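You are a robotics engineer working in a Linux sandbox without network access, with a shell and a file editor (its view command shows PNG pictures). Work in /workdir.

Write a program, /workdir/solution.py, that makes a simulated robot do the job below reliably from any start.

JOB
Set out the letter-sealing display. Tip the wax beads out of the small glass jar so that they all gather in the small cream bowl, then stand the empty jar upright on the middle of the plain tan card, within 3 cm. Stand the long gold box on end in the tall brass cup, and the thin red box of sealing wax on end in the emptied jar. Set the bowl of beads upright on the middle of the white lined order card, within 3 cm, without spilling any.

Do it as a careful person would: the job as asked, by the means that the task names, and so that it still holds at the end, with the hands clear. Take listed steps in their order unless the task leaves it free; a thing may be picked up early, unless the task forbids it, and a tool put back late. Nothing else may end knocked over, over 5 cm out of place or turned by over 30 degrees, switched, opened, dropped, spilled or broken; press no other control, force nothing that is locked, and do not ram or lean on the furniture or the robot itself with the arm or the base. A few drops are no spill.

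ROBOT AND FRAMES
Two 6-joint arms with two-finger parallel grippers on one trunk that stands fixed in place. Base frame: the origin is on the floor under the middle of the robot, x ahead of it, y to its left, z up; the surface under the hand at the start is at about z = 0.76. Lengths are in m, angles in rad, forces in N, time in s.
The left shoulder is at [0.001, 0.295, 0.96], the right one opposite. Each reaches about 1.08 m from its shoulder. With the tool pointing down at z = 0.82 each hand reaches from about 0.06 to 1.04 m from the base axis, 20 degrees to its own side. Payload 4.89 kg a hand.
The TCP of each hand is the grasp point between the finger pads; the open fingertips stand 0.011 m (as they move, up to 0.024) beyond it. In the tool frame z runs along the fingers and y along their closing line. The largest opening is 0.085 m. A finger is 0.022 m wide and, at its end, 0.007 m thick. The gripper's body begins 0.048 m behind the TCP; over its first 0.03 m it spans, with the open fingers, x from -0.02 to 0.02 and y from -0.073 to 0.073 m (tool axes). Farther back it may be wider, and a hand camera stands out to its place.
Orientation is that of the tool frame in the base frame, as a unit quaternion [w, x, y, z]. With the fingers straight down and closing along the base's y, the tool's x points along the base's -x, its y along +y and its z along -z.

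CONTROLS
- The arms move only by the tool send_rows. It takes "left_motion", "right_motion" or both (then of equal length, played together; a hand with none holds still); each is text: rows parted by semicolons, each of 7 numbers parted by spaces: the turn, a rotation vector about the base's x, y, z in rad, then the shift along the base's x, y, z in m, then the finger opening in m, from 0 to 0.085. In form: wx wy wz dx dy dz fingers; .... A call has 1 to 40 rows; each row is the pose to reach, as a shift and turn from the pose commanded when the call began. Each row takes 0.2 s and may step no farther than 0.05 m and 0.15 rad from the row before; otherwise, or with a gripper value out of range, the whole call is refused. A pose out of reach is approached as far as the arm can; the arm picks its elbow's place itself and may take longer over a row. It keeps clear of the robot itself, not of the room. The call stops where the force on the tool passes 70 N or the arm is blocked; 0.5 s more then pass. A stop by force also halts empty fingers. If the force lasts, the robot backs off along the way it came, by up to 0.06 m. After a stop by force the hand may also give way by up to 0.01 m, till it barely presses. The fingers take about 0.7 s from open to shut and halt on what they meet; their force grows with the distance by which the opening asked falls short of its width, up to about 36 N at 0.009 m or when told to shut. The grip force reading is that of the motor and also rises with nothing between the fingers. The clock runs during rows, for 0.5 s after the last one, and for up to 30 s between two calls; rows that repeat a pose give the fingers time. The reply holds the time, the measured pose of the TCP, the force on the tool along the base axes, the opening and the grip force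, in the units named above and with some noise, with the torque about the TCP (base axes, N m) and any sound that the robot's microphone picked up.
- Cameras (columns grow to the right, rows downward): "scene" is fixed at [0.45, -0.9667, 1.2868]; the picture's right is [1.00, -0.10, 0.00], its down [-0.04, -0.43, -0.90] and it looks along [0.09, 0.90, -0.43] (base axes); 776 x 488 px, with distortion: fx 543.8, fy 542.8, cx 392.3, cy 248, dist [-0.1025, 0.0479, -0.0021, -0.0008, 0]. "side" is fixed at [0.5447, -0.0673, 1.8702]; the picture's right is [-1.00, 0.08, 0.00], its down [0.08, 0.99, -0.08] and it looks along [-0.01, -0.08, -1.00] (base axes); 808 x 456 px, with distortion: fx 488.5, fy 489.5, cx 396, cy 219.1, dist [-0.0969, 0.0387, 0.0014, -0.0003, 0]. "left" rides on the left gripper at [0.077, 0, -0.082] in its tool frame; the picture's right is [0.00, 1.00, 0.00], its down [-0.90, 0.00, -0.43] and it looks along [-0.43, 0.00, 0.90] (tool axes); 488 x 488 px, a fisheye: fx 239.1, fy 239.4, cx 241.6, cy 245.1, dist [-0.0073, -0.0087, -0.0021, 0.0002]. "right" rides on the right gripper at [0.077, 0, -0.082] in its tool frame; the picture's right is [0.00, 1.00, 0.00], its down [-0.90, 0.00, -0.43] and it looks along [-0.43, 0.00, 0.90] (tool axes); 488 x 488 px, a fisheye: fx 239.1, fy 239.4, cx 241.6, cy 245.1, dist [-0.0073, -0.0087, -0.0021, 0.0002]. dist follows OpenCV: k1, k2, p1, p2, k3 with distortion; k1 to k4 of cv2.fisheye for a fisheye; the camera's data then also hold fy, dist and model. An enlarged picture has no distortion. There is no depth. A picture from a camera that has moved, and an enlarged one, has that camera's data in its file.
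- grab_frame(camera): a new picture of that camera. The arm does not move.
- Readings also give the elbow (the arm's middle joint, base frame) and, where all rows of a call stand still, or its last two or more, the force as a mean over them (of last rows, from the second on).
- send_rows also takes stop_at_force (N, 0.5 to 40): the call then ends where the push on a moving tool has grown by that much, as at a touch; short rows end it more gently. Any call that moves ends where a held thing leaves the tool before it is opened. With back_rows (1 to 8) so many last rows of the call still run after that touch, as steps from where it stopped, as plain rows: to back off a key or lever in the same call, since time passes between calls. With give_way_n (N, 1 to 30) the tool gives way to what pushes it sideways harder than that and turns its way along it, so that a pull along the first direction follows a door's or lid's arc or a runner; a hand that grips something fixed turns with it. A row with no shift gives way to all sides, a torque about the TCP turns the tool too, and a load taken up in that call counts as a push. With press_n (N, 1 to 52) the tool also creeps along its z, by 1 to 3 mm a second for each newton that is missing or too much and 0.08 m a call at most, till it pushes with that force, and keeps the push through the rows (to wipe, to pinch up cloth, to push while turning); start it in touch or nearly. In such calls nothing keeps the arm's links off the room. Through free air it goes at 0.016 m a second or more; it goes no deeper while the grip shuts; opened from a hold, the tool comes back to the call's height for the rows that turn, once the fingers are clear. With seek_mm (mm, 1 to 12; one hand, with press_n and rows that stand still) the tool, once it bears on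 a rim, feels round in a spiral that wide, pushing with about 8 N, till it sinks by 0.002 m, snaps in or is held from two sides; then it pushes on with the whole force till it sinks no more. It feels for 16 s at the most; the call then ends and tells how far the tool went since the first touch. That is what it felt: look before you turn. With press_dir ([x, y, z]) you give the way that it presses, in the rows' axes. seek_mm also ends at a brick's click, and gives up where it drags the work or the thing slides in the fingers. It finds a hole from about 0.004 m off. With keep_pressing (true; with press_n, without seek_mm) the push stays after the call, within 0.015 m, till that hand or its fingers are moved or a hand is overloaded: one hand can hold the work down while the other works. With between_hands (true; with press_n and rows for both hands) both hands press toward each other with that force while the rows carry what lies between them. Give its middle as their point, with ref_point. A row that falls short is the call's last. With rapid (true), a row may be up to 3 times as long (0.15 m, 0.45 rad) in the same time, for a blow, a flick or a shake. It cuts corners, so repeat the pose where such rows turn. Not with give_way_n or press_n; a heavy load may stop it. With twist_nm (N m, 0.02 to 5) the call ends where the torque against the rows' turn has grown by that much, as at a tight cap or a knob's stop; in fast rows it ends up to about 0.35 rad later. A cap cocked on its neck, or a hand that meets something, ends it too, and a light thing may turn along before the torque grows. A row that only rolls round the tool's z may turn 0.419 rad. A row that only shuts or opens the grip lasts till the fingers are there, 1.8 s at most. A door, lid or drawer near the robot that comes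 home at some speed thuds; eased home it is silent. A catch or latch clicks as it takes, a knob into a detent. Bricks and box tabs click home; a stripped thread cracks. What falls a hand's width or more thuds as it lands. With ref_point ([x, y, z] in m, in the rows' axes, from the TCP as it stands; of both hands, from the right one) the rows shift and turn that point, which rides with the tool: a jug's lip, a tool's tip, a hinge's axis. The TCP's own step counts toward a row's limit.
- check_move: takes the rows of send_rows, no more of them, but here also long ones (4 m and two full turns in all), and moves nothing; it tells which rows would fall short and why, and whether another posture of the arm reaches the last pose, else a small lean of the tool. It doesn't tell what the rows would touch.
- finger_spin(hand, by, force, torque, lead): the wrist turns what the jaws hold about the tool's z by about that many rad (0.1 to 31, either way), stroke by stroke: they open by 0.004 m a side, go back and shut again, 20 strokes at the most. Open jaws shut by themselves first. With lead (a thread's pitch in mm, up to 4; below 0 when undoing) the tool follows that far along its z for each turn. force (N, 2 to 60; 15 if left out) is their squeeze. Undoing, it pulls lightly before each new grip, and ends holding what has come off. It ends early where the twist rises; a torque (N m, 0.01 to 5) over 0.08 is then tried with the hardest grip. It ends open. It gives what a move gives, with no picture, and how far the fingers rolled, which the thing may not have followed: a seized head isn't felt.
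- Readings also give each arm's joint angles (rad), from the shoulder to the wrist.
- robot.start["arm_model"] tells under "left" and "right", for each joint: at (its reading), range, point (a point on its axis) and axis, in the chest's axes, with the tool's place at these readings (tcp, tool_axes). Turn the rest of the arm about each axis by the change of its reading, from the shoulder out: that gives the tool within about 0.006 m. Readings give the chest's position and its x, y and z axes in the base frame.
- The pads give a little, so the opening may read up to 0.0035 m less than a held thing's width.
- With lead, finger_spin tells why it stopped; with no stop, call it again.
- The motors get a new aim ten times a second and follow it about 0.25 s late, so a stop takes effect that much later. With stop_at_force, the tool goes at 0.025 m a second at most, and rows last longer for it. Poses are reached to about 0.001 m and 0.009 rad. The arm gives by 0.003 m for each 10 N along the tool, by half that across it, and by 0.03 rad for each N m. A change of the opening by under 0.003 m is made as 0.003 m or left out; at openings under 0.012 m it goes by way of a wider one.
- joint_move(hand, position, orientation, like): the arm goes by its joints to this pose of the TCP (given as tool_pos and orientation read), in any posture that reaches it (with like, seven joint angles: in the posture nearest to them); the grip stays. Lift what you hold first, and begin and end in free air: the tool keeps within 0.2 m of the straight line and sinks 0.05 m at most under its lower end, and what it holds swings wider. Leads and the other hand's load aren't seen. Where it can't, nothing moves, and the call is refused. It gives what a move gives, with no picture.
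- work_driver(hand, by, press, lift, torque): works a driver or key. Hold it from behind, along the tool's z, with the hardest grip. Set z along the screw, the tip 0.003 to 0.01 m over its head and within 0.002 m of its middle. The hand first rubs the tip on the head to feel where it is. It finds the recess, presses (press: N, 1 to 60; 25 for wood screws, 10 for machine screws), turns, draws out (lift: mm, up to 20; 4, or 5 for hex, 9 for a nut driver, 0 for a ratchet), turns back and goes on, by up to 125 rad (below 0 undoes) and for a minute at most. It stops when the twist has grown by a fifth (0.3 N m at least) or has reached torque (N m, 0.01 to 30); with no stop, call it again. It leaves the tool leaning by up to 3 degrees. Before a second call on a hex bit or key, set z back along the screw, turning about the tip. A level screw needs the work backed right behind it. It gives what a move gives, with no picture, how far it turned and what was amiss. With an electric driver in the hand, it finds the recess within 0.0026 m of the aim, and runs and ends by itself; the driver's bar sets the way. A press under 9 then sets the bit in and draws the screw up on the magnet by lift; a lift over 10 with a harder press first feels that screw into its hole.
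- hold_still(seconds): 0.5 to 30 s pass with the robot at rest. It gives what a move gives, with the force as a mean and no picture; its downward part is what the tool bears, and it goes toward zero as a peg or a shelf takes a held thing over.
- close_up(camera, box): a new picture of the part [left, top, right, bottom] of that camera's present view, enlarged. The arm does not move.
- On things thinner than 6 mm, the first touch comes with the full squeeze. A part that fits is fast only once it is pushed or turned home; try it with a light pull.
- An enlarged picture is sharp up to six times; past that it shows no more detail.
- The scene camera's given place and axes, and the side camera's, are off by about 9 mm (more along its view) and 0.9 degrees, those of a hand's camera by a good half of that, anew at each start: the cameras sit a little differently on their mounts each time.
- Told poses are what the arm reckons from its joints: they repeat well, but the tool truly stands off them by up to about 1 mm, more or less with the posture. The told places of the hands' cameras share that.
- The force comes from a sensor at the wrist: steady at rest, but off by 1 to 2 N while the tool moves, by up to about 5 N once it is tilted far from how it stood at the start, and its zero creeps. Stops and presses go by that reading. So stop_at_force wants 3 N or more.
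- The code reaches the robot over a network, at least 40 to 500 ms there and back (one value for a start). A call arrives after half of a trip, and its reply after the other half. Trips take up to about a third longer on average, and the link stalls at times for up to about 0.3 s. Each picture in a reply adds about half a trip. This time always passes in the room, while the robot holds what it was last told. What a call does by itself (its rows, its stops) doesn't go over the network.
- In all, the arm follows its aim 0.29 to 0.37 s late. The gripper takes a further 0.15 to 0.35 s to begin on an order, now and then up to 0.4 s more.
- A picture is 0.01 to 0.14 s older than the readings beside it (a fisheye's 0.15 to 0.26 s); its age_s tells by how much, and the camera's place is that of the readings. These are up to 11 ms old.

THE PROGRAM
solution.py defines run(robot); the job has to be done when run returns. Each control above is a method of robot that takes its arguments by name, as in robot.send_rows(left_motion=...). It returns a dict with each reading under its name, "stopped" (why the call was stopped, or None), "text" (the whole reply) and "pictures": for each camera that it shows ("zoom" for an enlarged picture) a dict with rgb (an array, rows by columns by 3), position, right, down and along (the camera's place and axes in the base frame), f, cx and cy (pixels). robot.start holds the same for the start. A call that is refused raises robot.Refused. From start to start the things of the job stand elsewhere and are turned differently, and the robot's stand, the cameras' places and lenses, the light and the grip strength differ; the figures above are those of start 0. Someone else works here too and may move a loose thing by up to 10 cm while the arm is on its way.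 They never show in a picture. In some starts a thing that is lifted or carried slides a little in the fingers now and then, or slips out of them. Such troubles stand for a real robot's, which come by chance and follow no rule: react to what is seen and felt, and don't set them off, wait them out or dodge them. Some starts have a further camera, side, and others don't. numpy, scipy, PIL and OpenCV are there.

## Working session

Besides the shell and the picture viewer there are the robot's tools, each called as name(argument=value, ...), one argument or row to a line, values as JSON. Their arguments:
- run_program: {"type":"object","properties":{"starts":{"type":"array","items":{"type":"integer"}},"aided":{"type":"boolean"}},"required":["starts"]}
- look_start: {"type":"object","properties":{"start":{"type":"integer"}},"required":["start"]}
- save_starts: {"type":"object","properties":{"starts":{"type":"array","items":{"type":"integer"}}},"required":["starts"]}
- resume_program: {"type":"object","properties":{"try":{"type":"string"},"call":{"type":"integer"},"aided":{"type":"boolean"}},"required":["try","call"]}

Start 0 reads:
time: 0.0
left_tool_pos: [0.4673, 0.0766, 1.1397]
left_orientation: [0.0, 0.0, 1.0, 0.0]
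left_wrist_force: [0.0, 0.0, 0.0]
left_wrist_torque: [0.0, 0.0, 0.0]
left_width: 0.0851
left_grip_force: 0.0
left_joint angles: [0.447, 0.056, 0.0, 1.522, 1.578, 1.571, 0.445]
left_elbow: [0.078, 0.4031, 1.384]
right_tool_pos: [0.4722, -0.3016, 1.1411]
right_orientation: [0.0, 0.0, 1.0, 0.0]
right_wrist_force: [0.0, 0.0, 0.0]
right_wrist_torque: [0.0, 0.0, 0.0]
right_width: 0.0851
right_grip_force: 0.0
right_joint angles: [-0.038, -0.201, 0.0, 1.754, 1.555, 1.571, -0.038]
right_elbow: [-0.024, -0.4101, 1.3758]
chest position: [-0.0001, 0.0001, 0.9598]
chest axes: [[1.0, 0.0, 0.0], [0.0, 1.0, 0.0], [0.0, 0.0, 1.0]]
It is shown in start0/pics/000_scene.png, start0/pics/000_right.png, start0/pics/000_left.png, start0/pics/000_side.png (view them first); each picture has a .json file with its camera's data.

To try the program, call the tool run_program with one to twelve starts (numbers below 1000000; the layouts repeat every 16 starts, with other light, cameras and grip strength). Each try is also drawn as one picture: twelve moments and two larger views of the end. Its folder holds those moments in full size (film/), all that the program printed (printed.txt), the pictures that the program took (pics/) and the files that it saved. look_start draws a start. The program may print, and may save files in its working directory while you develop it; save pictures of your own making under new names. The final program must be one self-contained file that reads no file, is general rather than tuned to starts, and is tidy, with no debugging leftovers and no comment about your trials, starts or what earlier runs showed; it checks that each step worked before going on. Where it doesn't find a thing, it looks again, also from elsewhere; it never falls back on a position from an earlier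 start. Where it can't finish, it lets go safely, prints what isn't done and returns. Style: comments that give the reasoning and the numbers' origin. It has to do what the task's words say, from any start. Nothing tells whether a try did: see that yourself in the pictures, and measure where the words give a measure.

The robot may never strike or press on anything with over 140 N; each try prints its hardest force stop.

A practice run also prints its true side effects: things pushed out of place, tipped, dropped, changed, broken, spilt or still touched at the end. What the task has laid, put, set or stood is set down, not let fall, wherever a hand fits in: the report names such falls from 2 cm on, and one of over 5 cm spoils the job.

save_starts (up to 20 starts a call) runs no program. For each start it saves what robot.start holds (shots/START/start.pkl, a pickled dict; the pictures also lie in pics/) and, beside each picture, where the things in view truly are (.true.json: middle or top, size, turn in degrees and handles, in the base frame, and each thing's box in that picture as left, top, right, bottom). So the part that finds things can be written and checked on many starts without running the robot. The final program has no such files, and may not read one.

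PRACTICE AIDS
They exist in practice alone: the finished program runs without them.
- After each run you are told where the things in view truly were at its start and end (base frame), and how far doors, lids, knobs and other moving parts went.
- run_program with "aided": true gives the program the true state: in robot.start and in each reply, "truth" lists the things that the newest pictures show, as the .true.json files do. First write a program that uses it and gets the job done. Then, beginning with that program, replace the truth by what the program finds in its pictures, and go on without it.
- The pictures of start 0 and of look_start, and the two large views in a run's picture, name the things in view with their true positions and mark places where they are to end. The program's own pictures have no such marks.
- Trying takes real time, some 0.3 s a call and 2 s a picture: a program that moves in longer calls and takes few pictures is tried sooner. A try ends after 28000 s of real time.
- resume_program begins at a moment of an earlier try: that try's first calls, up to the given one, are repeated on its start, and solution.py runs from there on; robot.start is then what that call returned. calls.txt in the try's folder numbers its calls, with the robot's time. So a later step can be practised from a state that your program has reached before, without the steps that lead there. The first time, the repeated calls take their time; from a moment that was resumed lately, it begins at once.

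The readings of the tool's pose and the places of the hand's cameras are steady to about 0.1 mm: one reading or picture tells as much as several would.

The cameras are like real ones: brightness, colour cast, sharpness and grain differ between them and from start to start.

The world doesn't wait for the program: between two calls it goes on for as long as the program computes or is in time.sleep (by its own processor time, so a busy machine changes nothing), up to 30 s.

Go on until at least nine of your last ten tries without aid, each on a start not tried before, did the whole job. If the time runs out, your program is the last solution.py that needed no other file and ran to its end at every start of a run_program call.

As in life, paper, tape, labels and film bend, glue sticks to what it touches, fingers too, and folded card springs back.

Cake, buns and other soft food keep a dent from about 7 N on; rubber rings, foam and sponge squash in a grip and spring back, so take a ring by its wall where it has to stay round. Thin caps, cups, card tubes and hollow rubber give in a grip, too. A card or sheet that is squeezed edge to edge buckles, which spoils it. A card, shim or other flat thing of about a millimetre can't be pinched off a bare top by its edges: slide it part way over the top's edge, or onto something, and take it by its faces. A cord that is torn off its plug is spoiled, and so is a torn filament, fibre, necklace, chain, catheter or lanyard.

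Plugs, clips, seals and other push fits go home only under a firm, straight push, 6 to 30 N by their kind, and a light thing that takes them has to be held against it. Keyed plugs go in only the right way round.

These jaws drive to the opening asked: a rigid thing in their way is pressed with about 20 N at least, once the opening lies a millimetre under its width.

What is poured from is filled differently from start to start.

```bash
cd /workdir; ls -laR . | head -50; cat start0/pics/*.json; nproc; free -g; python3 -V; python3 -c "import cv2, scipy, numpy; print(cv2.__version__, scipy.__version__, numpy.__version__)"; pip list 2>/dev/null
```

```text
.:
total 16
drwxr-xr-x  4 agent agent 4096 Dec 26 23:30 .
drwxr-xr-x 22 root  root  4096 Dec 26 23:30 ..
drwxr-xr-x  2 agent agent 4096 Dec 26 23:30 pics
drwxr-xr-x  3 agent agent 4096 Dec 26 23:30 start0

./pics:
total 8
drwxr-xr-x 2 agent agent 4096 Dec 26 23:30 .
drwxr-xr-x 4 agent agent 4096 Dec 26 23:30 ..

./start0:
total 12
drwxr-xr-x 3 agent agent 4096 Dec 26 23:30 .
drwxr-xr-x 4 agent agent 4096 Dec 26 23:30 ..
drwxr-xr-x 2 agent agent 4096 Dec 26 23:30 pics

./start0/pics:
total 1916
drwxr-xr-x 2 agent agent   4096 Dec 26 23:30 .
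drwxr-xr-x 3 agent agent   4096 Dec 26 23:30 ..
-rw-r--r-- 1 agent agent    270 Jan  1  1970 000_left.json
-rw-r--r-- 1 agent agent 362331 Jan  1  1970 000_left.png
-rw-r--r-- 1 agent agent    272 Jan  1  1970 000_right.json
-rw-r--r-- 1 agent agent 349576 Jan  1  1970 000_right.png
-rw-r--r-- 1 agent agent    277 Jan  1  1970 000_scene.json
-rw-r--r-- 1 agent agent 602286 Jan  1  1970 000_scene.png
-rw-r--r-- 1 agent agent    278 Jan  1  1970 000_side.json
-rw-r--r-- 1 agent agent 614005 Jan  1  1970 000_side.png
{"position": [0.3904, 0.0772, 1.2222], "right": [0.001, 1.0, 0.0012], "down": [0.9033, -0.0014, 0.429], "along": [0.429, 0.0007, -0.9033], "f": 239.1, "cx": 241.6, "cy": 245.1, "fy": 239.4, "dist": [-0.0073, -0.0087, -0.0021, 0.0002], "model": "fisheye", "age_s": 0.204}{"position": [0.3949, -0.302, 1.222], "right": [0.0002, 1.0, 0.0015], "down": [0.9029, -0.0008, 0.4297], "along": [0.4297, 0.0014, -0.9029], "f": 239.1, "cx": 241.6, "cy": 245.1, "fy": 239.4, "dist": [-0.0073, -0.0087, -0.0021, 0.0002], "model": "fisheye", "age_s": 0.199}{"position": [0.45, -0.9667, 1.2868], "right": [0.9951, -0.0991, 0.0], "down": [-0.0428, -0.4299, -0.9018], "along": [0.0893, 0.8974, -0.4321], "f": 543.8, "cx": 392.3, "cy": 248.0, "fy": 542.8, "dist": [-0.1025, 0.0479, -0.0021, -0.0008, 0], "model": "radial", "age_s": 0.089}{"position": [0.5447, -0.0673, 1.8702], "right": [-0.9966, 0.0829, 0.0], "down": [0.0827, 0.9937, -0.0754], "along": [-0.0063, -0.0751, -0.9972], "f": 488.5, "cx": 396.0, "cy": 219.1, "fy": 489.5, "dist": [-0.0969, 0.0387, 0.0014, -0.0003, 0], "model": "radial", "age_s": 0.075}2
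               total        used        free      shared  buff/cache   available
Mem:               3           0           3           0           0           3
Swap:              0           0           0
Python 3.13.15
4.12.0 1.16.1 2.3.5
```

View /workdir/start0/pics/000_scene.png

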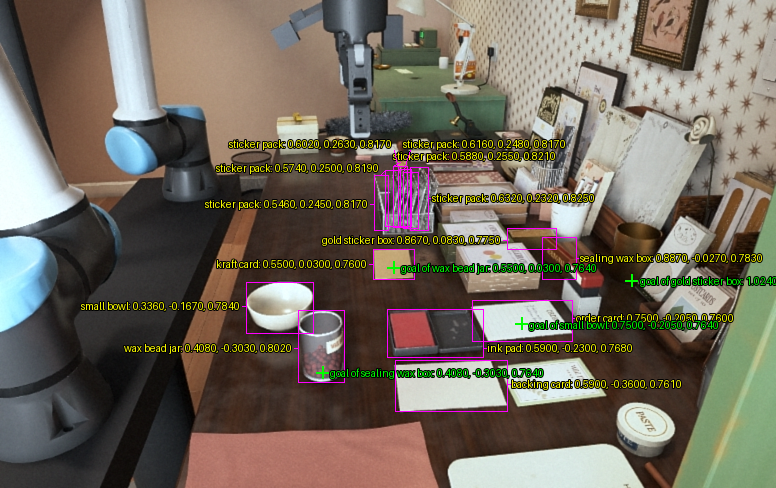

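View /workdir/start0/pics/000_side.png

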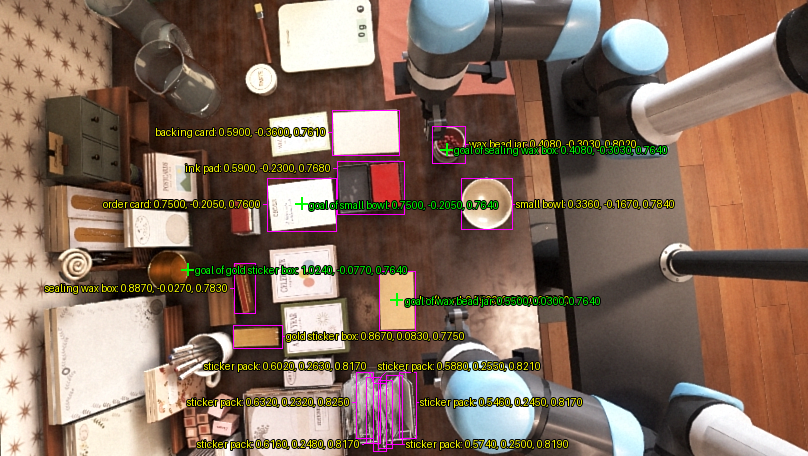

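View /workdir/start0/pics/000_left.png

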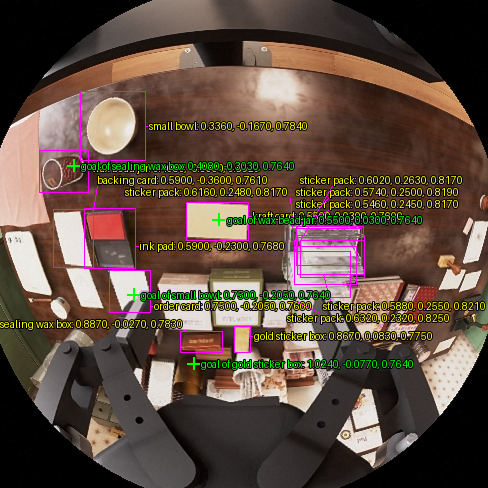

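View /workdir/start0/pics/000_right.png

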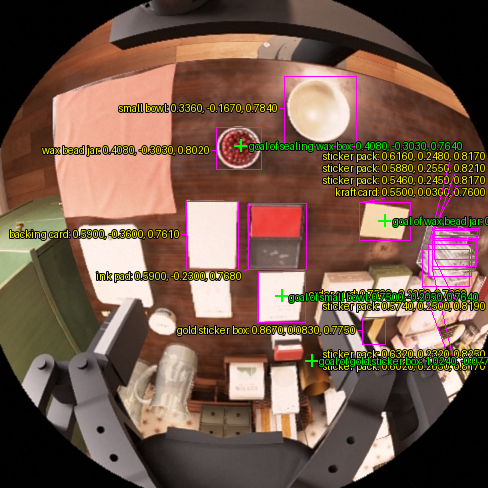

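save_starts(
  starts=[0,1,2,3,4,5,6,7,8,9,10,11,12,13,14,15],
)

```text
shots/0: start.pkl, pics/000_scene.true.json, pics/000_right.true.json, pics/000_left.true.json, pics/000_side.true.json
shots/1: start.pkl, pics/000_scene.true.json, pics/000_right.true.json, pics/000_left.true.json, pics/000_side.true.json
shots/2: start.pkl, pics/000_scene.true.json, pics/000_right.true.json, pics/000_left.true.json, pics/000_side.true.json
shots/3: start.pkl, pics/000_scene.true.json, pics/000_right.true.json, pics/000_left.true.json, pics/000_side.true.json
shots/4: start.pkl, pics/000_scene.true.json, pics/000_right.true.json, pics/000_left.true.json, pics/000_side.true.json
shots/5: start.pkl, pics/000_scene.true.json, pics/000_right.true.json, pics/000_left.true.json, pics/000_side.true.json
shots/6: start.pkl, pics/000_scene.true.json, pics/000_right.true.json, pics/000_left.true.json, pics/000_side.true.json
shots/7: start.pkl, pics/000_scene.true.json, pics/000_right.true.json, pics/000_left.true.json, pics/000_side.true.json
shots/8: start.pkl, pics/000_scene.true.json, pics/000_right.true.json, pics/000_left.true.json, pics/000_side.true.json
shots/9: start.pkl, pics/000_scene.true.json, pics/000_right.true.json, pics/000_left.true.json, pics/000_side.true.json
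shots/10: start.pkl, pics/000_scene.true.json, pics/000_right.true.json, pics/000_left.true.json, pics/000_side.true.json
shots/11: start.pkl, pics/000_scene.true.json, pics/000_right.true.json, pics/000_left.true.json, pics/000_side.true.json
shots/12: start.pkl, pics/000_scene.true.json, pics/000_right.true.json, pics/000_left.true.json, pics/000_side.true.json
shots/13: start.pkl, pics/000_scene.true.json, pics/000_right.true.json, pics/000_left.true.json, pics/000_side.true.json
shots/14: start.pkl, pics/000_scene.true.json, pics/000_right.true.json, pics/000_left.true.json, pics/000_side.true.json
shots/15: start.pkl, pics/000_scene.true.json, pics/000_right.true.json, pics/000_left.true.json, pics/000_side.true.json
```

```bash
cd /workdir; ls -R shots/0; cat shots/0/pics/000_side.true.json; echo; python3 -c "
import pickle
d=pickle.load(open('shots/0/start.pkl','rb'))
for k,v in d.items():
    if k=='pictures':
        for c,p in v.items(): print(c,{a:(b if a!='rgb' else b.shape) for a,b in p.items()})
    else: print(k,repr(v))
"
```

```text
shots/0:
pics
start.pkl

shots/0/pics:
000_left.json
000_left.png
000_left.true.json
000_right.json
000_right.png
000_right.true.json
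000_scene.json
000_scene.png
000_scene.true.json
000_side.json
000_side.png
000_side.true.json
{"time_s": 0.0, "things": [{"name": "wax bead jar", "centre": [0.408, -0.303, 0.802], "size": [0.064, 0.064, 0.085], "yaw": 60.0, "tilt": 0, "foot_top_z": [0.76, 0.845], "box": [432, 126, 465, 163]}, {"name": "small bowl", "centre": [0.336, -0.167, 0.784], "size": [0.112, 0.109, 0.049], "yaw": 78.0, "tilt": 0, "foot_top_z": [0.76, 0.809], "box": [461, 178, 512, 229]}, {"name": "kraft card", "centre": [0.55, 0.03, 0.76], "size": [0.127, 0.076, 0.001], "yaw": -93.0, "tilt": 0, "foot_top_z": [0.76, 0.761], "box": [379, 271, 415, 330]}, {"name": "gold sticker box", "centre": [0.867, 0.083, 0.775], "size": [0.038, 0.1, 0.031], "yaw": -92.0, "tilt": 0, "foot_top_z": [0.76, 0.791], "box": [233, 325, 282, 348]}, {"name": "brass cup", "top": [1.024, -0.077, 0.764], "size": [0.06, 0.06], "yaw": -90.0}, {"name": "sealing wax box", "centre": [0.887, -0.027, 0.783], "size": [0.014, 0.108, 0.046], "yaw": 8.0, "tilt": 0, "foot_top_z": [0.76, 0.806], "box": [234, 263, 255, 313]}, {"name": "bead jar", "top": [0.408, -0.303, 0.764], "size": [0.044, 0.044], "yaw": 60.0}, {"name": "order card", "centre": [0.75, -0.205, 0.76], "size": [0.105, 0.148, 0.001], "yaw": -88.0, "tilt": 0, "foot_top_z": [0.76, 0.761], "box": [267, 178, 336, 231]}, {"name": "sticker pack", "centre": [0.546, 0.245, 0.817], "size": [0.11, 0.002, 0.108], "yaw": -90.0, "tilt": 12, "foot_top_z": [0.764, 0.87], "box": [399, 372, 416, 438]}, {"name": "sticker pack", "centre": [0.574, 0.25, 0.819], "size": [0.11, 0.002, 0.112], "yaw": -90.0, "tilt": 12, "foot_top_z": [0.764, 0.874], "box": [386, 375, 402, 444]}, {"name": "sticker pack", "centre": [0.588, 0.255, 0.821], "size": [0.11, 0.002, 0.116], "yaw": -90.0, "tilt": 13, "foot_top_z":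 [0.764, 0.878], "box": [378, 380, 392, 448]}, {"name": "sticker pack", "centre": [0.632, 0.232, 0.825], "size": [0.105, 0.002, 0.124], "yaw": -90.0, "tilt": 13, "foot_top_z": [0.764, 0.886], "box": [356, 372, 373, 438]}, {"name": "ink pad", "centre": [0.59, -0.23, 0.768], "size": [0.11, 0.144, 0.016], "yaw": -90.0, "tilt": 0, "foot_top_z": [0.76, 0.776], "box": [337, 161, 404, 214]}, {"name": "sticker pack", "centre": [0.616, 0.248, 0.817], "size": [0.11, 0.002, 0.108], "yaw": -90.0, "tilt": 12, "foot_top_z": [0.764, 0.87], "box": [366, 377, 380, 443]}, {"name": "sticker pack", "centre": [0.602, 0.263, 0.817], "size": [0.11, 0.002, 0.108], "yaw": -90.0, "tilt": 12, "foot_top_z": [0.764, 0.87], "box": [373, 383, 386, 451]}, {"name": "backing card", "centre": [0.59, -0.36, 0.761], "size": [0.1, 0.15, 0.002], "yaw": -92.0, "tilt": 0, "foot_top_z": [0.76, 0.761], "box": [332, 110, 399, 155]}]}
stopped None
text 'time: 0.0\nleft_tool_pos: [0.4673, 0.0766, 1.1397]\nleft_orientation: [0.0, 0.0, 1.0, 0.0]\nleft_wrist_force: [0.0, 0.0, 0.0]\nleft_wrist_torque: [0.0, 0.0, 0.0]\nleft_width: 0.0851\nleft_grip_force: 0.0\nleft_joint angles: [0.447, 0.056, 0.0, 1.522, 1.578, 1.571, 0.445]\nleft_elbow: [0.078, 0.4031, 1.384]\nright_tool_pos: [0.4722, -0.3016, 1.1411]\nright_orientation: [0.0, 0.0, 1.0, 0.0]\nright_wrist_force: [0.0, 0.0, 0.0]\nright_wrist_torque: [0.0, 0.0, 0.0]\nright_width: 0.0851\nright_grip_force: 0.0\nright_joint angles: [-0.038, -0.201, 0.0, 1.754, 1.555, 1.571, -0.038]\nright_elbow: [-0.024, -0.4101, 1.3758]\nchest position: [-0.0001, 0.0001, 0.9598]\nchest axes: [[1.0, 0.0, 0.0], [0.0, 1.0, 0.0], [0.0, 0.0, 1.0]]'
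time 0.0
left_tool_pos [0.4673, 0.0766, 1.1397]
left_orientation [0.0, 0.0, 1.0, 0.0]
left_wrist_force [0.0, 0.0, 0.0]
left_wrist_torque [0.0, 0.0, 0.0]
left_width 0.0851
left_grip_force 0.0
left_joint angles [0.447, 0.056, 0.0, 1.522, 1.578, 1.571, 0.445]
left_elbow [0.078, 0.4031, 1.384]
right_tool_pos [0.4722, -0.3016, 1.1411]
right_orientation [0.0, 0.0, 1.0, 0.0]
right_wrist_force [0.0, 0.0, 0.0]
right_wrist_torque [0.0, 0.0, 0.0]
right_width 0.0851
right_grip_force 0.0
right_joint angles [-0.038, -0.201, 0.0, 1.754, 1.555, 1.571, -0.038]
right_elbow [-0.024, -0.4101, 1.3758]
chest position [-0.0001, 0.0001, 0.9598]
chest axes [[1.0, 0.0, 0.0], [0.0, 1.0, 0.0], [0.0, 0.0, 1.0]]
scene {'position': array([ 0.45  , -0.9667,  1.2868]), 'right': array([ 0.9951, -0.0991,  0.    ]), 'down': array([-0.0428, -0.4299, -0.9018]), 'along': array([ 0.0893,  0.8974, -0.4321]), 'f': 543.8, 'cx': 392.3, 'cy': 248.0, 'fy': 542.8, 'dist': array([-0.1025,  0.0479, -0.0021, -0.0008,  0.    ]), 'model': 'radial', 'age_s': 0.089, 'rgb': (488, 776, 3)}
right {'position': array([ 0.3949, -0.302 ,  1.222 ]), 'right': array([2.0e-04, 1.0e+00, 1.5e-03]), 'down': array([ 9.029e-01, -8.000e-04,  4.297e-01]), 'along': array([ 0.4297,  0.0014, -0.9029]), 'f': 239.1, 'cx': 241.6, 'cy': 245.1, 'fy': 239.4, 'dist': array([-0.0073, -0.0087, -0.0021,  0.0002]), 'model': 'fisheye', 'age_s': 0.199, 'rgb': (488, 488, 3)}
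left {'position': array([0.3904, 0.0772, 1.2222]), 'right': array([0.001 , 1.    , 0.0012]), 'down': array([ 0.9033, -0.0014,  0.429 ]), 'along': array([ 4.290e-01,  7.000e-04, -9.033e-01]), 'f': 239.1, 'cx': 241.6, 'cy': 245.1, 'fy': 239.4, 'dist': array([-0.0073, -0.0087, -0.0021,  0.0002]), 'model': 'fisheye', 'age_s': 0.204, 'rgb': (488, 488, 3)}
side {'position': array([ 0.5447, -0.0673,  1.8702]), 'right': array([-0.9966,  0.0829,  0.    ]), 'down': array([ 0.0827,  0.9937, -0.0754]), 'along': array([-0.0063, -0.0751, -0.9972]), 'f': 488.5, 'cx': 396.0, 'cy': 219.1, 'fy': 489.5, 'dist': array([-0.0969,  0.0387,  0.0014, -0.0003,  0.    ]), 'model': 'radial', 'age_s': 0.075, 'rgb': (456, 808, 3)}
arm_model {'left': {'at': [0.44611, 0.05603, 0.0, 1.5214, 1.57725, 1.5708, 0.44541], 'range': [[-2.96706, 2.96706], [-1.65806, 1.95477], [0.0, 0.0], [0.03491, 2.86234], [-1.15192, 4.76475], [-2.96706, 2.96706], [-3.05433, 3.05433]], 'point': [[0.06, 0.42, 0.0], [0.0005, 0.2955, 0.0], [0.0005, 0.2955, 0.0], [0.0784, 0.4034, 0.4243], [0.4321, 0.2343, 0.4217], [0.3773, 0.1197, 0.4217], [0.4675, 0.0766, 0.3217]], 'axis': [[0.0, 0.0, -1.0], [0.4315, 0.9021, 0.0], [0.0, 0.0, 0.0], [0.4315, 0.9021, 0.0], [-0.4315, -0.9021, 0.0], [0.9021, -0.4315, -0.0003], [0.0002, -0.0002, 1.0]], 'slides': [False, False, False, False, False, False, False], 'tcp': [0.4674, 0.0766, 0.1797], 'tool_axes': [[-1.0, 0.0007, 0.0002], [0.0007, 1.0, 0.0002], [-0.0002, 0.0002, -1.0]]}, 'right': {'at': [-0.03857, -0.20089, 0.0, 1.75475, 1.55439, 1.57027, -0.0391], 'range': [[-2.96706, 2.96706], [-1.65806, 1.95477], [0.0, 0.0], [0.03491, 2.86234], [-1.15192, 4.76475], [-2.96706, 2.96706], [-3.05433, 3.05433]], 'point': [[0.06, -0.42, 0.0], [0.0653, -0.2821, 0.0], [0.0653, -0.2821, 0.0], [-0.0245, -0.4097, 0.4165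], [0.3672, -0.4249, 0.4231], [0.3721, -0.298, 0.4231], [0.4721, -0.3018, 0.3232]], 'axis': [[0.0, 0.0, 1.0], [0.0386, 0.9993, 0.0], [0.0, 0.0, 0.0], [0.0386, 0.9993, 0.0], [-0.0386, -0.9993, 0.0], [-0.9993, 0.0386, -0.0005], [0.0006, 0.0004, -1.0]], 'slides': [False, False, False, False, False, False, False], 'tcp': [0.4721, -0.3017, 0.1811], 'tool_axes': [[-1.0, -0.0004, -0.0006], [-0.0004, 1.0, 0.0004], [0.0006, 0.0004, -1.0]]}}
```

```bash
cd /workdir; cat > truth.py <<'E'
import json,glob,pickle
def truth(s):
    out={}
    for f in sorted(glob.glob(f'shots/{s}/pics/*.true.json')):
        for t in json.load(open(f))['things']:
            if t['name']=='sticker pack': out.setdefault('sticker pack',t)
            else: out[t['name']]=t
    return out
if __name__=='__main__':
  for n in ['wax bead jar','small bowl','kraft card','order card','gold sticker box','sealing wax box','brass cup','ink pad','backing card','sticker pack']:
    print(n)
    for s in range(16):
        t=truth(s).get(n)
        if t: print('  ',s,t.get('centre',t.get('top')),t['size'],t['yaw'],t.get('tilt'),t.get('foot_top_z'))
        else: print('  ',s,None)
  names=set()
  for s in range(16):
    names|=set(truth(s))
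    d=pickle.load(open(f'shots/{s}/start.pkl','rb'))
    print(s,d['left_tool_pos'],d['right_tool_pos'],d['chest position'],list(d['pictures']),d['pictures']['scene']['position'],d['pictures']['scene']['along'], d['pictures']['scene']['rgb'].shape)
  print(names)
E
python3 truth.py
```

```text
wax bead jar
   0 [0.408, -0.303, 0.802] [0.064, 0.064, 0.085] 60.0 0 [0.76, 0.845]
   1 [0.372, -0.21, 0.802] [0.064, 0.064, 0.085] 49.0 0 [0.76, 0.845]
   2 [0.375, -0.347, 0.802] [0.064, 0.064, 0.085] -123.0 0 [0.76, 0.845]
   3 [0.398, -0.371, 0.802] [0.064, 0.064, 0.085] -176.0 0 [0.76, 0.845]
   4 [0.332, -0.214, 0.802] [0.064, 0.064, 0.085] -44.0 0 [0.76, 0.845]
   5 [0.357, -0.213, 0.802] [0.064, 0.064, 0.085] -75.0 0 [0.76, 0.845]
   6 [0.382, -0.141, 0.802] [0.064, 0.064, 0.085] -137.0 0 [0.76, 0.845]
   7 [0.284, -0.266, 0.802] [0.064, 0.064, 0.085] -153.0 0 [0.76, 0.845]
   8 [0.342, -0.199, 0.802] [0.064, 0.064, 0.085] 172.0 0 [0.76, 0.845]
   9 [0.392, -0.202, 0.802] [0.064, 0.064, 0.085] -23.0 0 [0.76, 0.845]
   10 [0.308, -0.352, 0.802] [0.064, 0.064, 0.085] -57.0 0 [0.76, 0.845]
   11 [0.387, -0.345, 0.802] [0.064, 0.064, 0.085] 152.0 0 [0.76, 0.845]
   12 [0.277, -0.183, 0.802] [0.064, 0.064, 0.085] 46.0 0 [0.76, 0.845]
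   13 [0.266, -0.093, 0.802] [0.064, 0.064, 0.085] 160.0 0 [0.76, 0.845]
   14 [0.468, -0.075, 0.802] [0.064, 0.064, 0.085] 6.0 0 [0.76, 0.845]
   15 [0.402, -0.22, 0.802] [0.064, 0.064, 0.085] 37.0 0 [0.76, 0.845]
small bowl
   0 [0.336, -0.167, 0.784] [0.112, 0.109, 0.049] 78.0 0 [0.76, 0.809]
   1 [0.371, 0.079, 0.784] [0.112, 0.109, 0.049] 124.0 0 [0.76, 0.809]
   2 [0.337, -0.056, 0.784] [0.112, 0.109, 0.049] -24.0 0 [0.76, 0.809]
   3 [0.376, -0.196, 0.784] [0.112, 0.109, 0.049] -156.0 0 [0.76, 0.809]
   4 [0.315, -0.095, 0.784] [0.112, 0.109, 0.049] 96.0 0 [0.76, 0.809]
   5 [0.346, 0.091, 0.784] [0.112, 0.109, 0.049] -26.0 0 [0.76, 0.809]
   6 [0.321, 0.156, 0.784] [0.112, 0.109, 0.049] 63.0 0 [0.76, 0.809]
   7 [0.363, 0.016, 0.784] [0.112, 0.109, 0.049] -97.0 0 [0.76, 0.809]
   8 [0.321, 0.051, 0.784] [0.112, 0.109, 0.049] 69.0 0 [0.76, 0.809]
   9 [0.421, -0.02, 0.784] [0.112, 0.109, 0.049] -84.0 0 [0.76, 0.809]
   10 [0.456, -0.149, 0.784] [0.112, 0.109, 0.049] -84.0 0 [0.76, 0.809]
   11 [0.344, -0.031, 0.784] [0.112, 0.109, 0.049] 66.0 0 [0.76, 0.809]
   12 [0.291, -0.044, 0.784] [0.112, 0.109, 0.049] 16.0 0 [0.76, 0.809]
   13 [0.38, -0.084, 0.784] [0.112, 0.109, 0.049] -2.0 0 [0.76, 0.809]
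   14 [0.341, -0.002, 0.784] [0.112, 0.109, 0.049] -25.0 0 [0.76, 0.809]
   15 [0.294, 0.041, 0.784] [0.112, 0.109, 0.049] -77.0 0 [0.76, 0.809]
kraft card
   0 [0.55, 0.03, 0.76] [0.127, 0.076, 0.001] -93.0 0 [0.76, 0.761]
   1 [0.5, 0.08, 0.76] [0.127, 0.076, 0.001] -93.0 0 [0.76, 0.761]
   2 [0.5, 0.03, 0.76] [0.127, 0.076, 0.001] -93.0 0 [0.76, 0.761]
   3 [0.55, -0.02, 0.76] [0.127, 0.076, 0.001] -93.0 0 [0.76, 0.761]
   4 [0.5, 0.08, 0.76] [0.127, 0.076, 0.001] -93.0 0 [0.76, 0.761]
   5 [0.5, 0.18, 0.76] [0.127, 0.076, 0.001] -93.0 0 [0.76, 0.761]
   6 [0.5, 0.18, 0.76] [0.127, 0.076, 0.001] -93.0 0 [0.76, 0.761]
   7 [0.5, 0.08, 0.76] [0.127, 0.076, 0.001] -93.0 0 [0.76, 0.761]
   8 [0.5, 0.08, 0.76] [0.127, 0.076, 0.001] -93.0 0 [0.76, 0.761]
   9 [0.55, 0.08, 0.76] [0.127, 0.076, 0.001] -93.0 0 [0.76, 0.761]
   10 [0.55, -0.02, 0.76] [0.127, 0.076, 0.001] -93.0 0 [0.76, 0.761]
   11 [0.5, 0.03, 0.76] [0.127, 0.076, 0.001] -93.0 0 [0.76, 0.761]
   12 [0.5, 0.08, 0.76] [0.127, 0.076, 0.001] -93.0 0 [0.76, 0.761]
   13 [0.5, 0.08, 0.76] [0.127, 0.076, 0.001] -93.0 0 [0.76, 0.761]
   14 [0.55, 0.13, 0.76] [0.127, 0.076, 0.001] -93.0 0 [0.76, 0.761]
   15 [0.5, 0.13, 0.76] [0.127, 0.076, 0.001] -93.0 0 [0.76, 0.761]
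order card
   0 [0.75, -0.205, 0.76] [0.105, 0.148, 0.001] -88.0 0 [0.76, 0.761]
   1 [0.7, -0.155, 0.76] [0.105, 0.148, 0.001] -88.0 0 [0.76, 0.761]
   2 [0.7, -0.205, 0.76] [0.105, 0.148, 0.001] -88.0 0 [0.76, 0.761]
   3 [0.75, -0.255, 0.76] [0.105, 0.148, 0.001] -88.0 0 [0.76, 0.761]
   4 [0.7, -0.155, 0.76] [0.105, 0.148, 0.001] -88.0 0 [0.76, 0.761]
   5 [0.7, -0.055, 0.76] [0.105, 0.148, 0.001] -88.0 0 [0.76, 0.761]
   6 [0.7, -0.055, 0.76] [0.105, 0.148, 0.001] -88.0 0 [0.76, 0.761]
   7 [0.7, -0.155, 0.76] [0.105, 0.148, 0.001] -88.0 0 [0.76, 0.761]
   8 [0.7, -0.155, 0.76] [0.105, 0.148, 0.001] -88.0 0 [0.76, 0.761]
   9 [0.75, -0.155, 0.76] [0.105, 0.148, 0.001] -88.0 0 [0.76, 0.761]
   10 [0.75, -0.255, 0.76] [0.105, 0.148, 0.001] -88.0 0 [0.76, 0.761]
   11 [0.7, -0.205, 0.76] [0.105, 0.148, 0.001] -88.0 0 [0.76, 0.761]
   12 [0.7, -0.155, 0.76] [0.105, 0.148, 0.001] -88.0 0 [0.76, 0.761]
   13 [0.7, -0.155, 0.76] [0.105, 0.148, 0.001] -88.0 0 [0.76, 0.761]
   14 [0.75, -0.105, 0.76] [0.105, 0.148, 0.001] -88.0 0 [0.76, 0.761]
   15 [0.7, -0.105, 0.76] [0.105, 0.148, 0.001] -88.0 0 [0.76, 0.761]
gold sticker box
   0 [0.867, 0.083, 0.775] [0.038, 0.1, 0.031] -92.0 0 [0.76, 0.791]
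   1 [0.817, 0.133, 0.775] [0.038, 0.1, 0.031] -92.0 0 [0.76, 0.791]
   2 [0.817, 0.083, 0.775] [0.038, 0.1, 0.031] -92.0 0 [0.76, 0.791]
   3 [0.87, -0.053, 0.775] [0.038, 0.1, 0.031] 6.0 0 [0.76, 0.791]
   4 [0.817, 0.133, 0.775] [0.038, 0.1, 0.031] -92.0 0 [0.76, 0.791]
   5 [0.817, 0.233, 0.775] [0.038, 0.1, 0.031] -92.0 0 [0.76, 0.791]
   6 [0.816, 0.125, 0.775] [0.038, 0.1, 0.031] -169.0 0 [0.76, 0.791]
   7 [0.817, 0.133, 0.775] [0.038, 0.1, 0.031] -92.0 0 [0.76, 0.791]
   8 [0.817, 0.133, 0.775] [0.038, 0.1, 0.031] -92.0 0 [0.76, 0.791]
   9 [0.867, 0.133, 0.775] [0.038, 0.1, 0.031] -92.0 0 [0.76, 0.791]
   10 [0.866, -0.015, 0.775] [0.038, 0.1, 0.031] -2.0 0 [0.76, 0.791]
   11 [0.81, -0.04, 0.775] [0.038, 0.1, 0.031] 176.0 0 [0.76, 0.791]
   12 [0.817, 0.133, 0.775] [0.038, 0.1, 0.031] -92.0 0 [0.76, 0.791]
   13 [0.817, 0.133, 0.775] [0.038, 0.1, 0.031] -92.0 0 [0.76, 0.791]
   14 [0.859, 0.02, 0.775] [0.038, 0.1, 0.031] -179.0 0 [0.76, 0.791]
   15 [0.817, 0.183, 0.775] [0.038, 0.1, 0.031] -92.0 0 [0.76, 0.791]
sealing wax box
   0 [0.887, -0.027, 0.783] [0.014, 0.108, 0.046] 8.0 0 [0.76, 0.806]
   1 [0.812, 0.172, 0.783] [0.014, 0.108, 0.046] -90.0 0 [0.76, 0.806]
   2 [0.812, 0.122, 0.783] [0.014, 0.108, 0.046] -90.0 0 [0.76, 0.806]
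   3 [0.862, 0.072, 0.783] [0.014, 0.108, 0.046] -90.0 0 [0.76, 0.806]
   4 [0.812, 0.172, 0.783] [0.014, 0.108, 0.046] -90.0 0 [0.76, 0.806]
   5 [0.812, 0.272, 0.783] [0.014, 0.108, 0.046] -90.0 0 [0.76, 0.806]
   6 [0.812, 0.272, 0.783] [0.014, 0.108, 0.046] -90.0 0 [0.76, 0.806]
   7 [0.812, 0.172, 0.783] [0.014, 0.108, 0.046] -90.0 0 [0.76, 0.806]
   8 [0.812, 0.172, 0.783] [0.014, 0.108, 0.046] -90.0 0 [0.76, 0.806]
   9 [0.862, 0.172, 0.783] [0.014, 0.108, 0.046] -90.0 0 [0.76, 0.806]
   10 [0.862, 0.072, 0.783] [0.014, 0.108, 0.046] -90.0 0 [0.76, 0.806]
   11 [0.812, 0.122, 0.783] [0.014, 0.108, 0.046] -90.0 0 [0.76, 0.806]
   12 [0.812, 0.172, 0.783] [0.014, 0.108, 0.046] -90.0 0 [0.76, 0.806]
   13 [0.812, 0.172, 0.783] [0.014, 0.108, 0.046] -90.0 0 [0.76, 0.806]
   14 [0.862, 0.222, 0.783] [0.014, 0.108, 0.046] -90.0 0 [0.76, 0.806]
   15 [0.804, 0.065, 0.783] [0.014, 0.108, 0.046] -4.0 0 [0.76, 0.806]
brass cup
   0 [1.024, -0.077, 0.764] [0.06, 0.06] -90.0 None None
   1 [0.974, -0.027, 0.764] [0.06, 0.06] -90.0 None None
   2 [0.974, -0.077, 0.764] [0.06, 0.06] -90.0 None None
   3 [1.024, -0.127, 0.764] [0.06, 0.06] -90.0 None None
   4 [0.974, -0.027, 0.764] [0.06, 0.06] -90.0 None None
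   5 [0.974, 0.073, 0.764] [0.06, 0.06] -90.0 None None
   6 [0.974, 0.073, 0.764] [0.06, 0.06] -90.0 None None
   7 [0.974, -0.027, 0.764] [0.06, 0.06] -90.0 None None
   8 [0.974, -0.027, 0.764] [0.06, 0.06] -90.0 None None
   9 [1.024, -0.027, 0.764] [0.06, 0.06] -90.0 None None
   10 [1.024, -0.127, 0.764] [0.06, 0.06] -90.0 None None
   11 [0.974, -0.077, 0.764] [0.06, 0.06] -90.0 None None
   12 [0.974, -0.027, 0.764] [0.06, 0.06] -90.0 None None
   13 [0.974, -0.027, 0.764] [0.06, 0.06] -90.0 None None
   14 [0.951, -0.032, 0.764] [0.06, 0.06] 179.0 None None
   15 [0.974, 0.023, 0.764] [0.06, 0.06] -90.0 None None
ink pad
   0 [0.59, -0.23, 0.768] [0.11, 0.144, 0.016] -90.0 0 [0.76, 0.776]
   1 [0.54, -0.18, 0.768] [0.11, 0.144, 0.016] -90.0 0 [0.76, 0.776]
   2 None
   3 None
   4 None
   5 None
   6 None
   7 [0.54, -0.18, 0.768] [0.11, 0.144, 0.016] -90.0 0 [0.76, 0.776]
   8 None
   9 None
   10 None
   11 [0.54, -0.23, 0.768] [0.11, 0.144, 0.016] -90.0 0 [0.76, 0.776]
   12 None
   13 None
   14 [0.59, -0.13, 0.768] [0.11, 0.144, 0.016] -90.0 0 [0.76, 0.776]
   15 [0.54, -0.13, 0.768] [0.11, 0.144, 0.016] -90.0 0 [0.76, 0.776]
backing card
   0 [0.59, -0.36, 0.761] [0.1, 0.15, 0.002] -92.0 0 [0.76, 0.761]
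   1 [0.54, -0.31, 0.761] [0.1, 0.15, 0.002] -92.0 0 [0.76, 0.761]
   2 None
   3 None
   4 None
   5 None
   6 None
   7 [0.54, -0.31, 0.761] [0.1, 0.15, 0.002] -92.0 0 [0.76, 0.761]
   8 None
   9 None
   10 None
   11 [0.54, -0.36, 0.761] [0.1, 0.15, 0.002] -92.0 0 [0.76, 0.761]
   12 None
   13 None
   14 [0.59, -0.26, 0.761] [0.1, 0.15, 0.002] -92.0 0 [0.76, 0.761]
   15 [0.54, -0.26, 0.761] [0.1, 0.15, 0.002] -92.0 0 [0.76, 0.761]
sticker pack
   0 [0.546, 0.245, 0.817] [0.11, 0.002, 0.108] -90.0 12 [0.764, 0.87]
   1 [0.582, 0.282, 0.825] [0.105, 0.002, 0.124] -90.0 13 [0.764, 0.886]
   2 [0.582, 0.232, 0.825] [0.105, 0.002, 0.124] -90.0 13 [0.764, 0.886]
   3 [0.632, 0.182, 0.825] [0.105, 0.002, 0.124] -90.0 13 [0.764, 0.886]
   4 [0.582, 0.282, 0.825] [0.105, 0.002, 0.124] -90.0 13 [0.764, 0.886]
   5 [0.582, 0.382, 0.825] [0.105, 0.002, 0.124] -90.0 13 [0.764, 0.886]
   6 [0.582, 0.382, 0.825] [0.105, 0.002, 0.124] -90.0 13 [0.764, 0.886]
   7 [0.582, 0.282, 0.825] [0.105, 0.002, 0.124] -90.0 13 [0.764, 0.886]
   8 [0.582, 0.282, 0.825] [0.105, 0.002, 0.124] -90.0 13 [0.764, 0.886]
   9 [0.546, 0.295, 0.817] [0.11, 0.002, 0.108] -90.0 12 [0.764, 0.87]
   10 [0.632, 0.182, 0.825] [0.105, 0.002, 0.124] -90.0 13 [0.764, 0.886]
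   11 [0.496, 0.245, 0.817] [0.11, 0.002, 0.108] -90.0 12 [0.764, 0.87]
   12 [0.582, 0.282, 0.825] [0.105, 0.002, 0.124] -90.0 13 [0.764, 0.886]
   13 [0.582, 0.282, 0.825] [0.105, 0.002, 0.124] -90.0 13 [0.764, 0.886]
   14 [0.546, 0.345, 0.817] [0.11, 0.002, 0.108] -90.0 12 [0.764, 0.87]
   15 [0.582, 0.332, 0.825] [0.105, 0.002, 0.124] -90.0 13 [0.764, 0.886]
0 [0.4673, 0.0766, 1.1397] [0.4722, -0.3016, 1.1411] [-0.0001, 0.0001, 0.9598] ['scene', 'right', 'left', 'side'] [ 0.45   -0.9667  1.2868] [ 0.0893  0.8974 -0.4321] (488, 776, 3)
1 [0.5366, 0.1633, 1.1481] [0.6174, -0.2272, 1.0998] [-0.0, -0.0002, 0.9599] ['scene', 'right', 'left', 'side'] [0.2507 0.772  1.2825] [ 0.274  -0.8768 -0.3952] (488, 776, 3)
2 [0.5408, 0.15, 1.111] [0.5383, -0.3496, 1.1111] [0.0001, 0.0001, 0.96] ['scene', 'right', 'left', 'side'] [ 0.3016 -1.0039  1.0954] [ 0.1867  0.9608 -0.2048] (488, 776, 3)
3 [0.5528, 0.093, 1.1119] [0.5904, -0.5223, 1.1141] [-0.0, -0.0001, 0.9601] ['scene', 'right', 'left', 'side'] [ 0.4557 -1.1059  1.1573] [ 0.0498  0.9638 -0.2618] (488, 776, 3)
4 [0.5323, 0.1752, 1.1073] [0.5395, -0.2545, 1.146] [0.0, -0.0, 0.9599] ['scene', 'right', 'left', 'side'] [ 0.2016 -1.2592  1.214 ] [ 0.287   0.9278 -0.2383] (488, 776, 3)
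5 [0.5338, 0.2924, 1.1032] [0.5472, -0.1219, 1.117] [0.0001, -0.0001, 0.9601] ['scene', 'right', 'left', 'side'] [ 0.3965 -0.8991  1.22  ] [ 0.0621  0.9332 -0.3541] (488, 776, 3)
6 [0.5004, 0.2528, 1.0932] [0.5952, -0.1615, 1.0935] [0.0001, 0.0001, 0.9599] ['scene', 'right', 'left', 'side'] [ 0.4254 -0.8523  1.1959] [ 0.0642  0.9461 -0.3173] (488, 776, 3)
7 [0.5198, 0.2102, 1.1731] [0.5248, -0.1968, 1.1065] [-0.0, -0.0001, 0.96] ['scene', 'right', 'left', 'side'] [-0.0881 -1.6337  1.287 ] [ 0.3718  0.9048 -0.2076] (488, 776, 3)
8 [0.5757, 0.2258, 1.1009] [0.5644, -0.2207, 1.1141] [0.0002, -0.0, 0.9599] ['scene', 'right', 'left', 'side'] [ 0.3743 -0.8951  1.2334] [ 0.1055  0.9246 -0.366 ] (488, 776, 3)
9 [0.5308, 0.1799, 1.0991] [0.5585, -0.2169, 1.1669] [0.0001, -0.0, 0.96] ['scene', 'right', 'left', 'side'] [-0.0095  0.6209  1.25  ] [ 0.6505 -0.6797 -0.3389] (488, 776, 3)
10 [0.5592, 0.043, 1.0955] [0.5161, -0.3959, 1.1264] [0.0001, 0.0001, 0.9601] ['scene', 'right', 'left', 'side'] [ 0.3878 -1.0997  1.0899] [ 0.209   0.9605 -0.1838] (488, 776, 3)
11 [0.4612, 0.1101, 1.1849] [0.5531, -0.3349, 1.1148] [-0.0002, 0.0001, 0.9599] ['scene', 'right', 'left', 'side'] [ 0.2553 -0.9142  1.3228] [ 0.2404  0.8433 -0.4807] (488, 776, 3)
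12 [0.6224, 0.2774, 1.1034] [0.5211, -0.2057, 1.1198] [0.0, -0.0001, 0.9601] ['scene', 'right', 'left', 'side'] [ 0.1503 -0.8759  1.0903] [ 0.4142  0.8902 -0.1895] (488, 776, 3)
13 [0.5123, 0.2282, 1.131] [0.5119, -0.2287, 1.1457] [-0.0, 0.0002, 0.9602] ['scene', 'right', 'left', 'side'] [ 0.449  -0.9121  1.2757] [ 0.0244  0.9227 -0.3848] (488, 776, 3)
14 [0.5057, 0.242, 1.1477] [0.5799, -0.2631, 1.0913] [-0.0001, -0.0001, 0.96] ['scene', 'right', 'left', 'side'] [ 0.1397 -0.665   1.2891] [ 0.4655  0.7905 -0.3981] (488, 776, 3)
15 [0.5152, 0.2207, 1.159] [0.5012, -0.2505, 1.1052] [-0.0, -0.0001, 0.9601] ['scene', 'right', 'left', 'side'] [0.4618 0.8633 1.1942] [ 0.1261 -0.9426 -0.3092] (488, 776, 3)
{'sticker pack', 'wax bead jar', 'backing card', 'small bowl', 'ink pad', 'sealing wax box', 'small print', 'brass cup', 'order card', 'gold sticker box', 'bead jar', 'kraft card'}
```

View /workdir/shots/0/pics/000_scene.png

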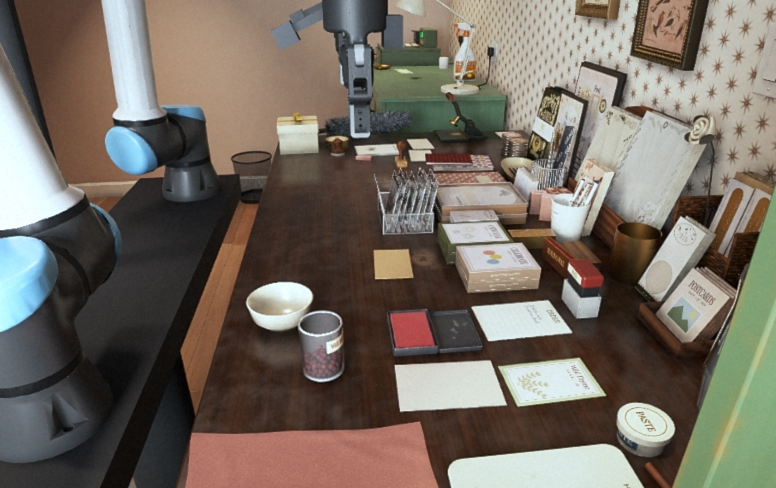

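View /workdir/shots/0/pics/000_side.png

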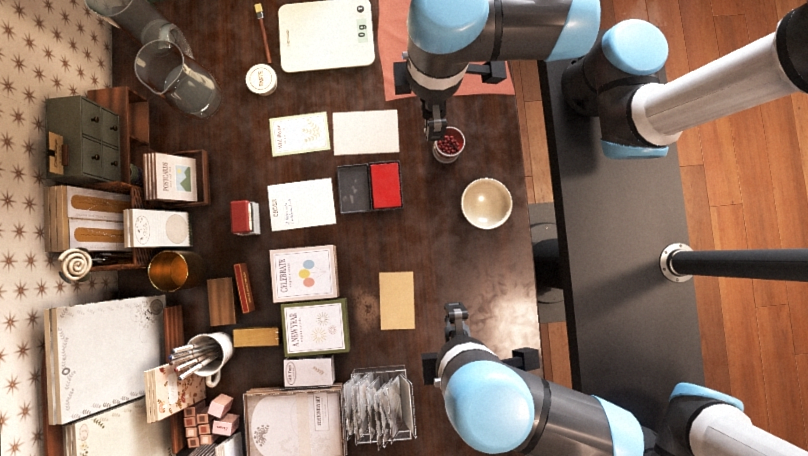

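```bash
cd /workdir; mkdir -p v; cat > mont.py <<'E'
import cv2,numpy as np,sys
def mont(ims,cols,labels=None,size=None):
    if size is None: size=ims[0].shape[1::-1]
    ims=[cv2.resize(i,size,interpolation=cv2.INTER_AREA if i.shape[1]>size[0] else cv2.INTER_CUBIC) for i in ims]
    if labels:
        for i,l in zip(ims,labels): cv2.putText(i,str(l),(4,18),0,0.6,(0,0,0),3);cv2.putText(i,str(l),(4,18),0,0.6,(0,255,255),1)
    while len(ims)%cols: ims.append(np.zeros_like(ims[0]))
    return np.vstack([np.hstack(ims[i:i+cols]) for i in range(0,len(ims),cols)])
E
python3 -c "
from mont import *
for k,ss in enumerate([[1,2,3,5],[6,10,14,15]]):
    cv2.imwrite(f'v/side{k}.png',mont([cv2.imread(f'shots/{s}/pics/000_side.png') for s in ss],2,ss))
    cv2.imwrite(f'v/scene{k}.png',mont([cv2.imread(f'shots/{s}/pics/000_scene.png') for s in ss],2,ss))
"
```

```text
(no output)
```

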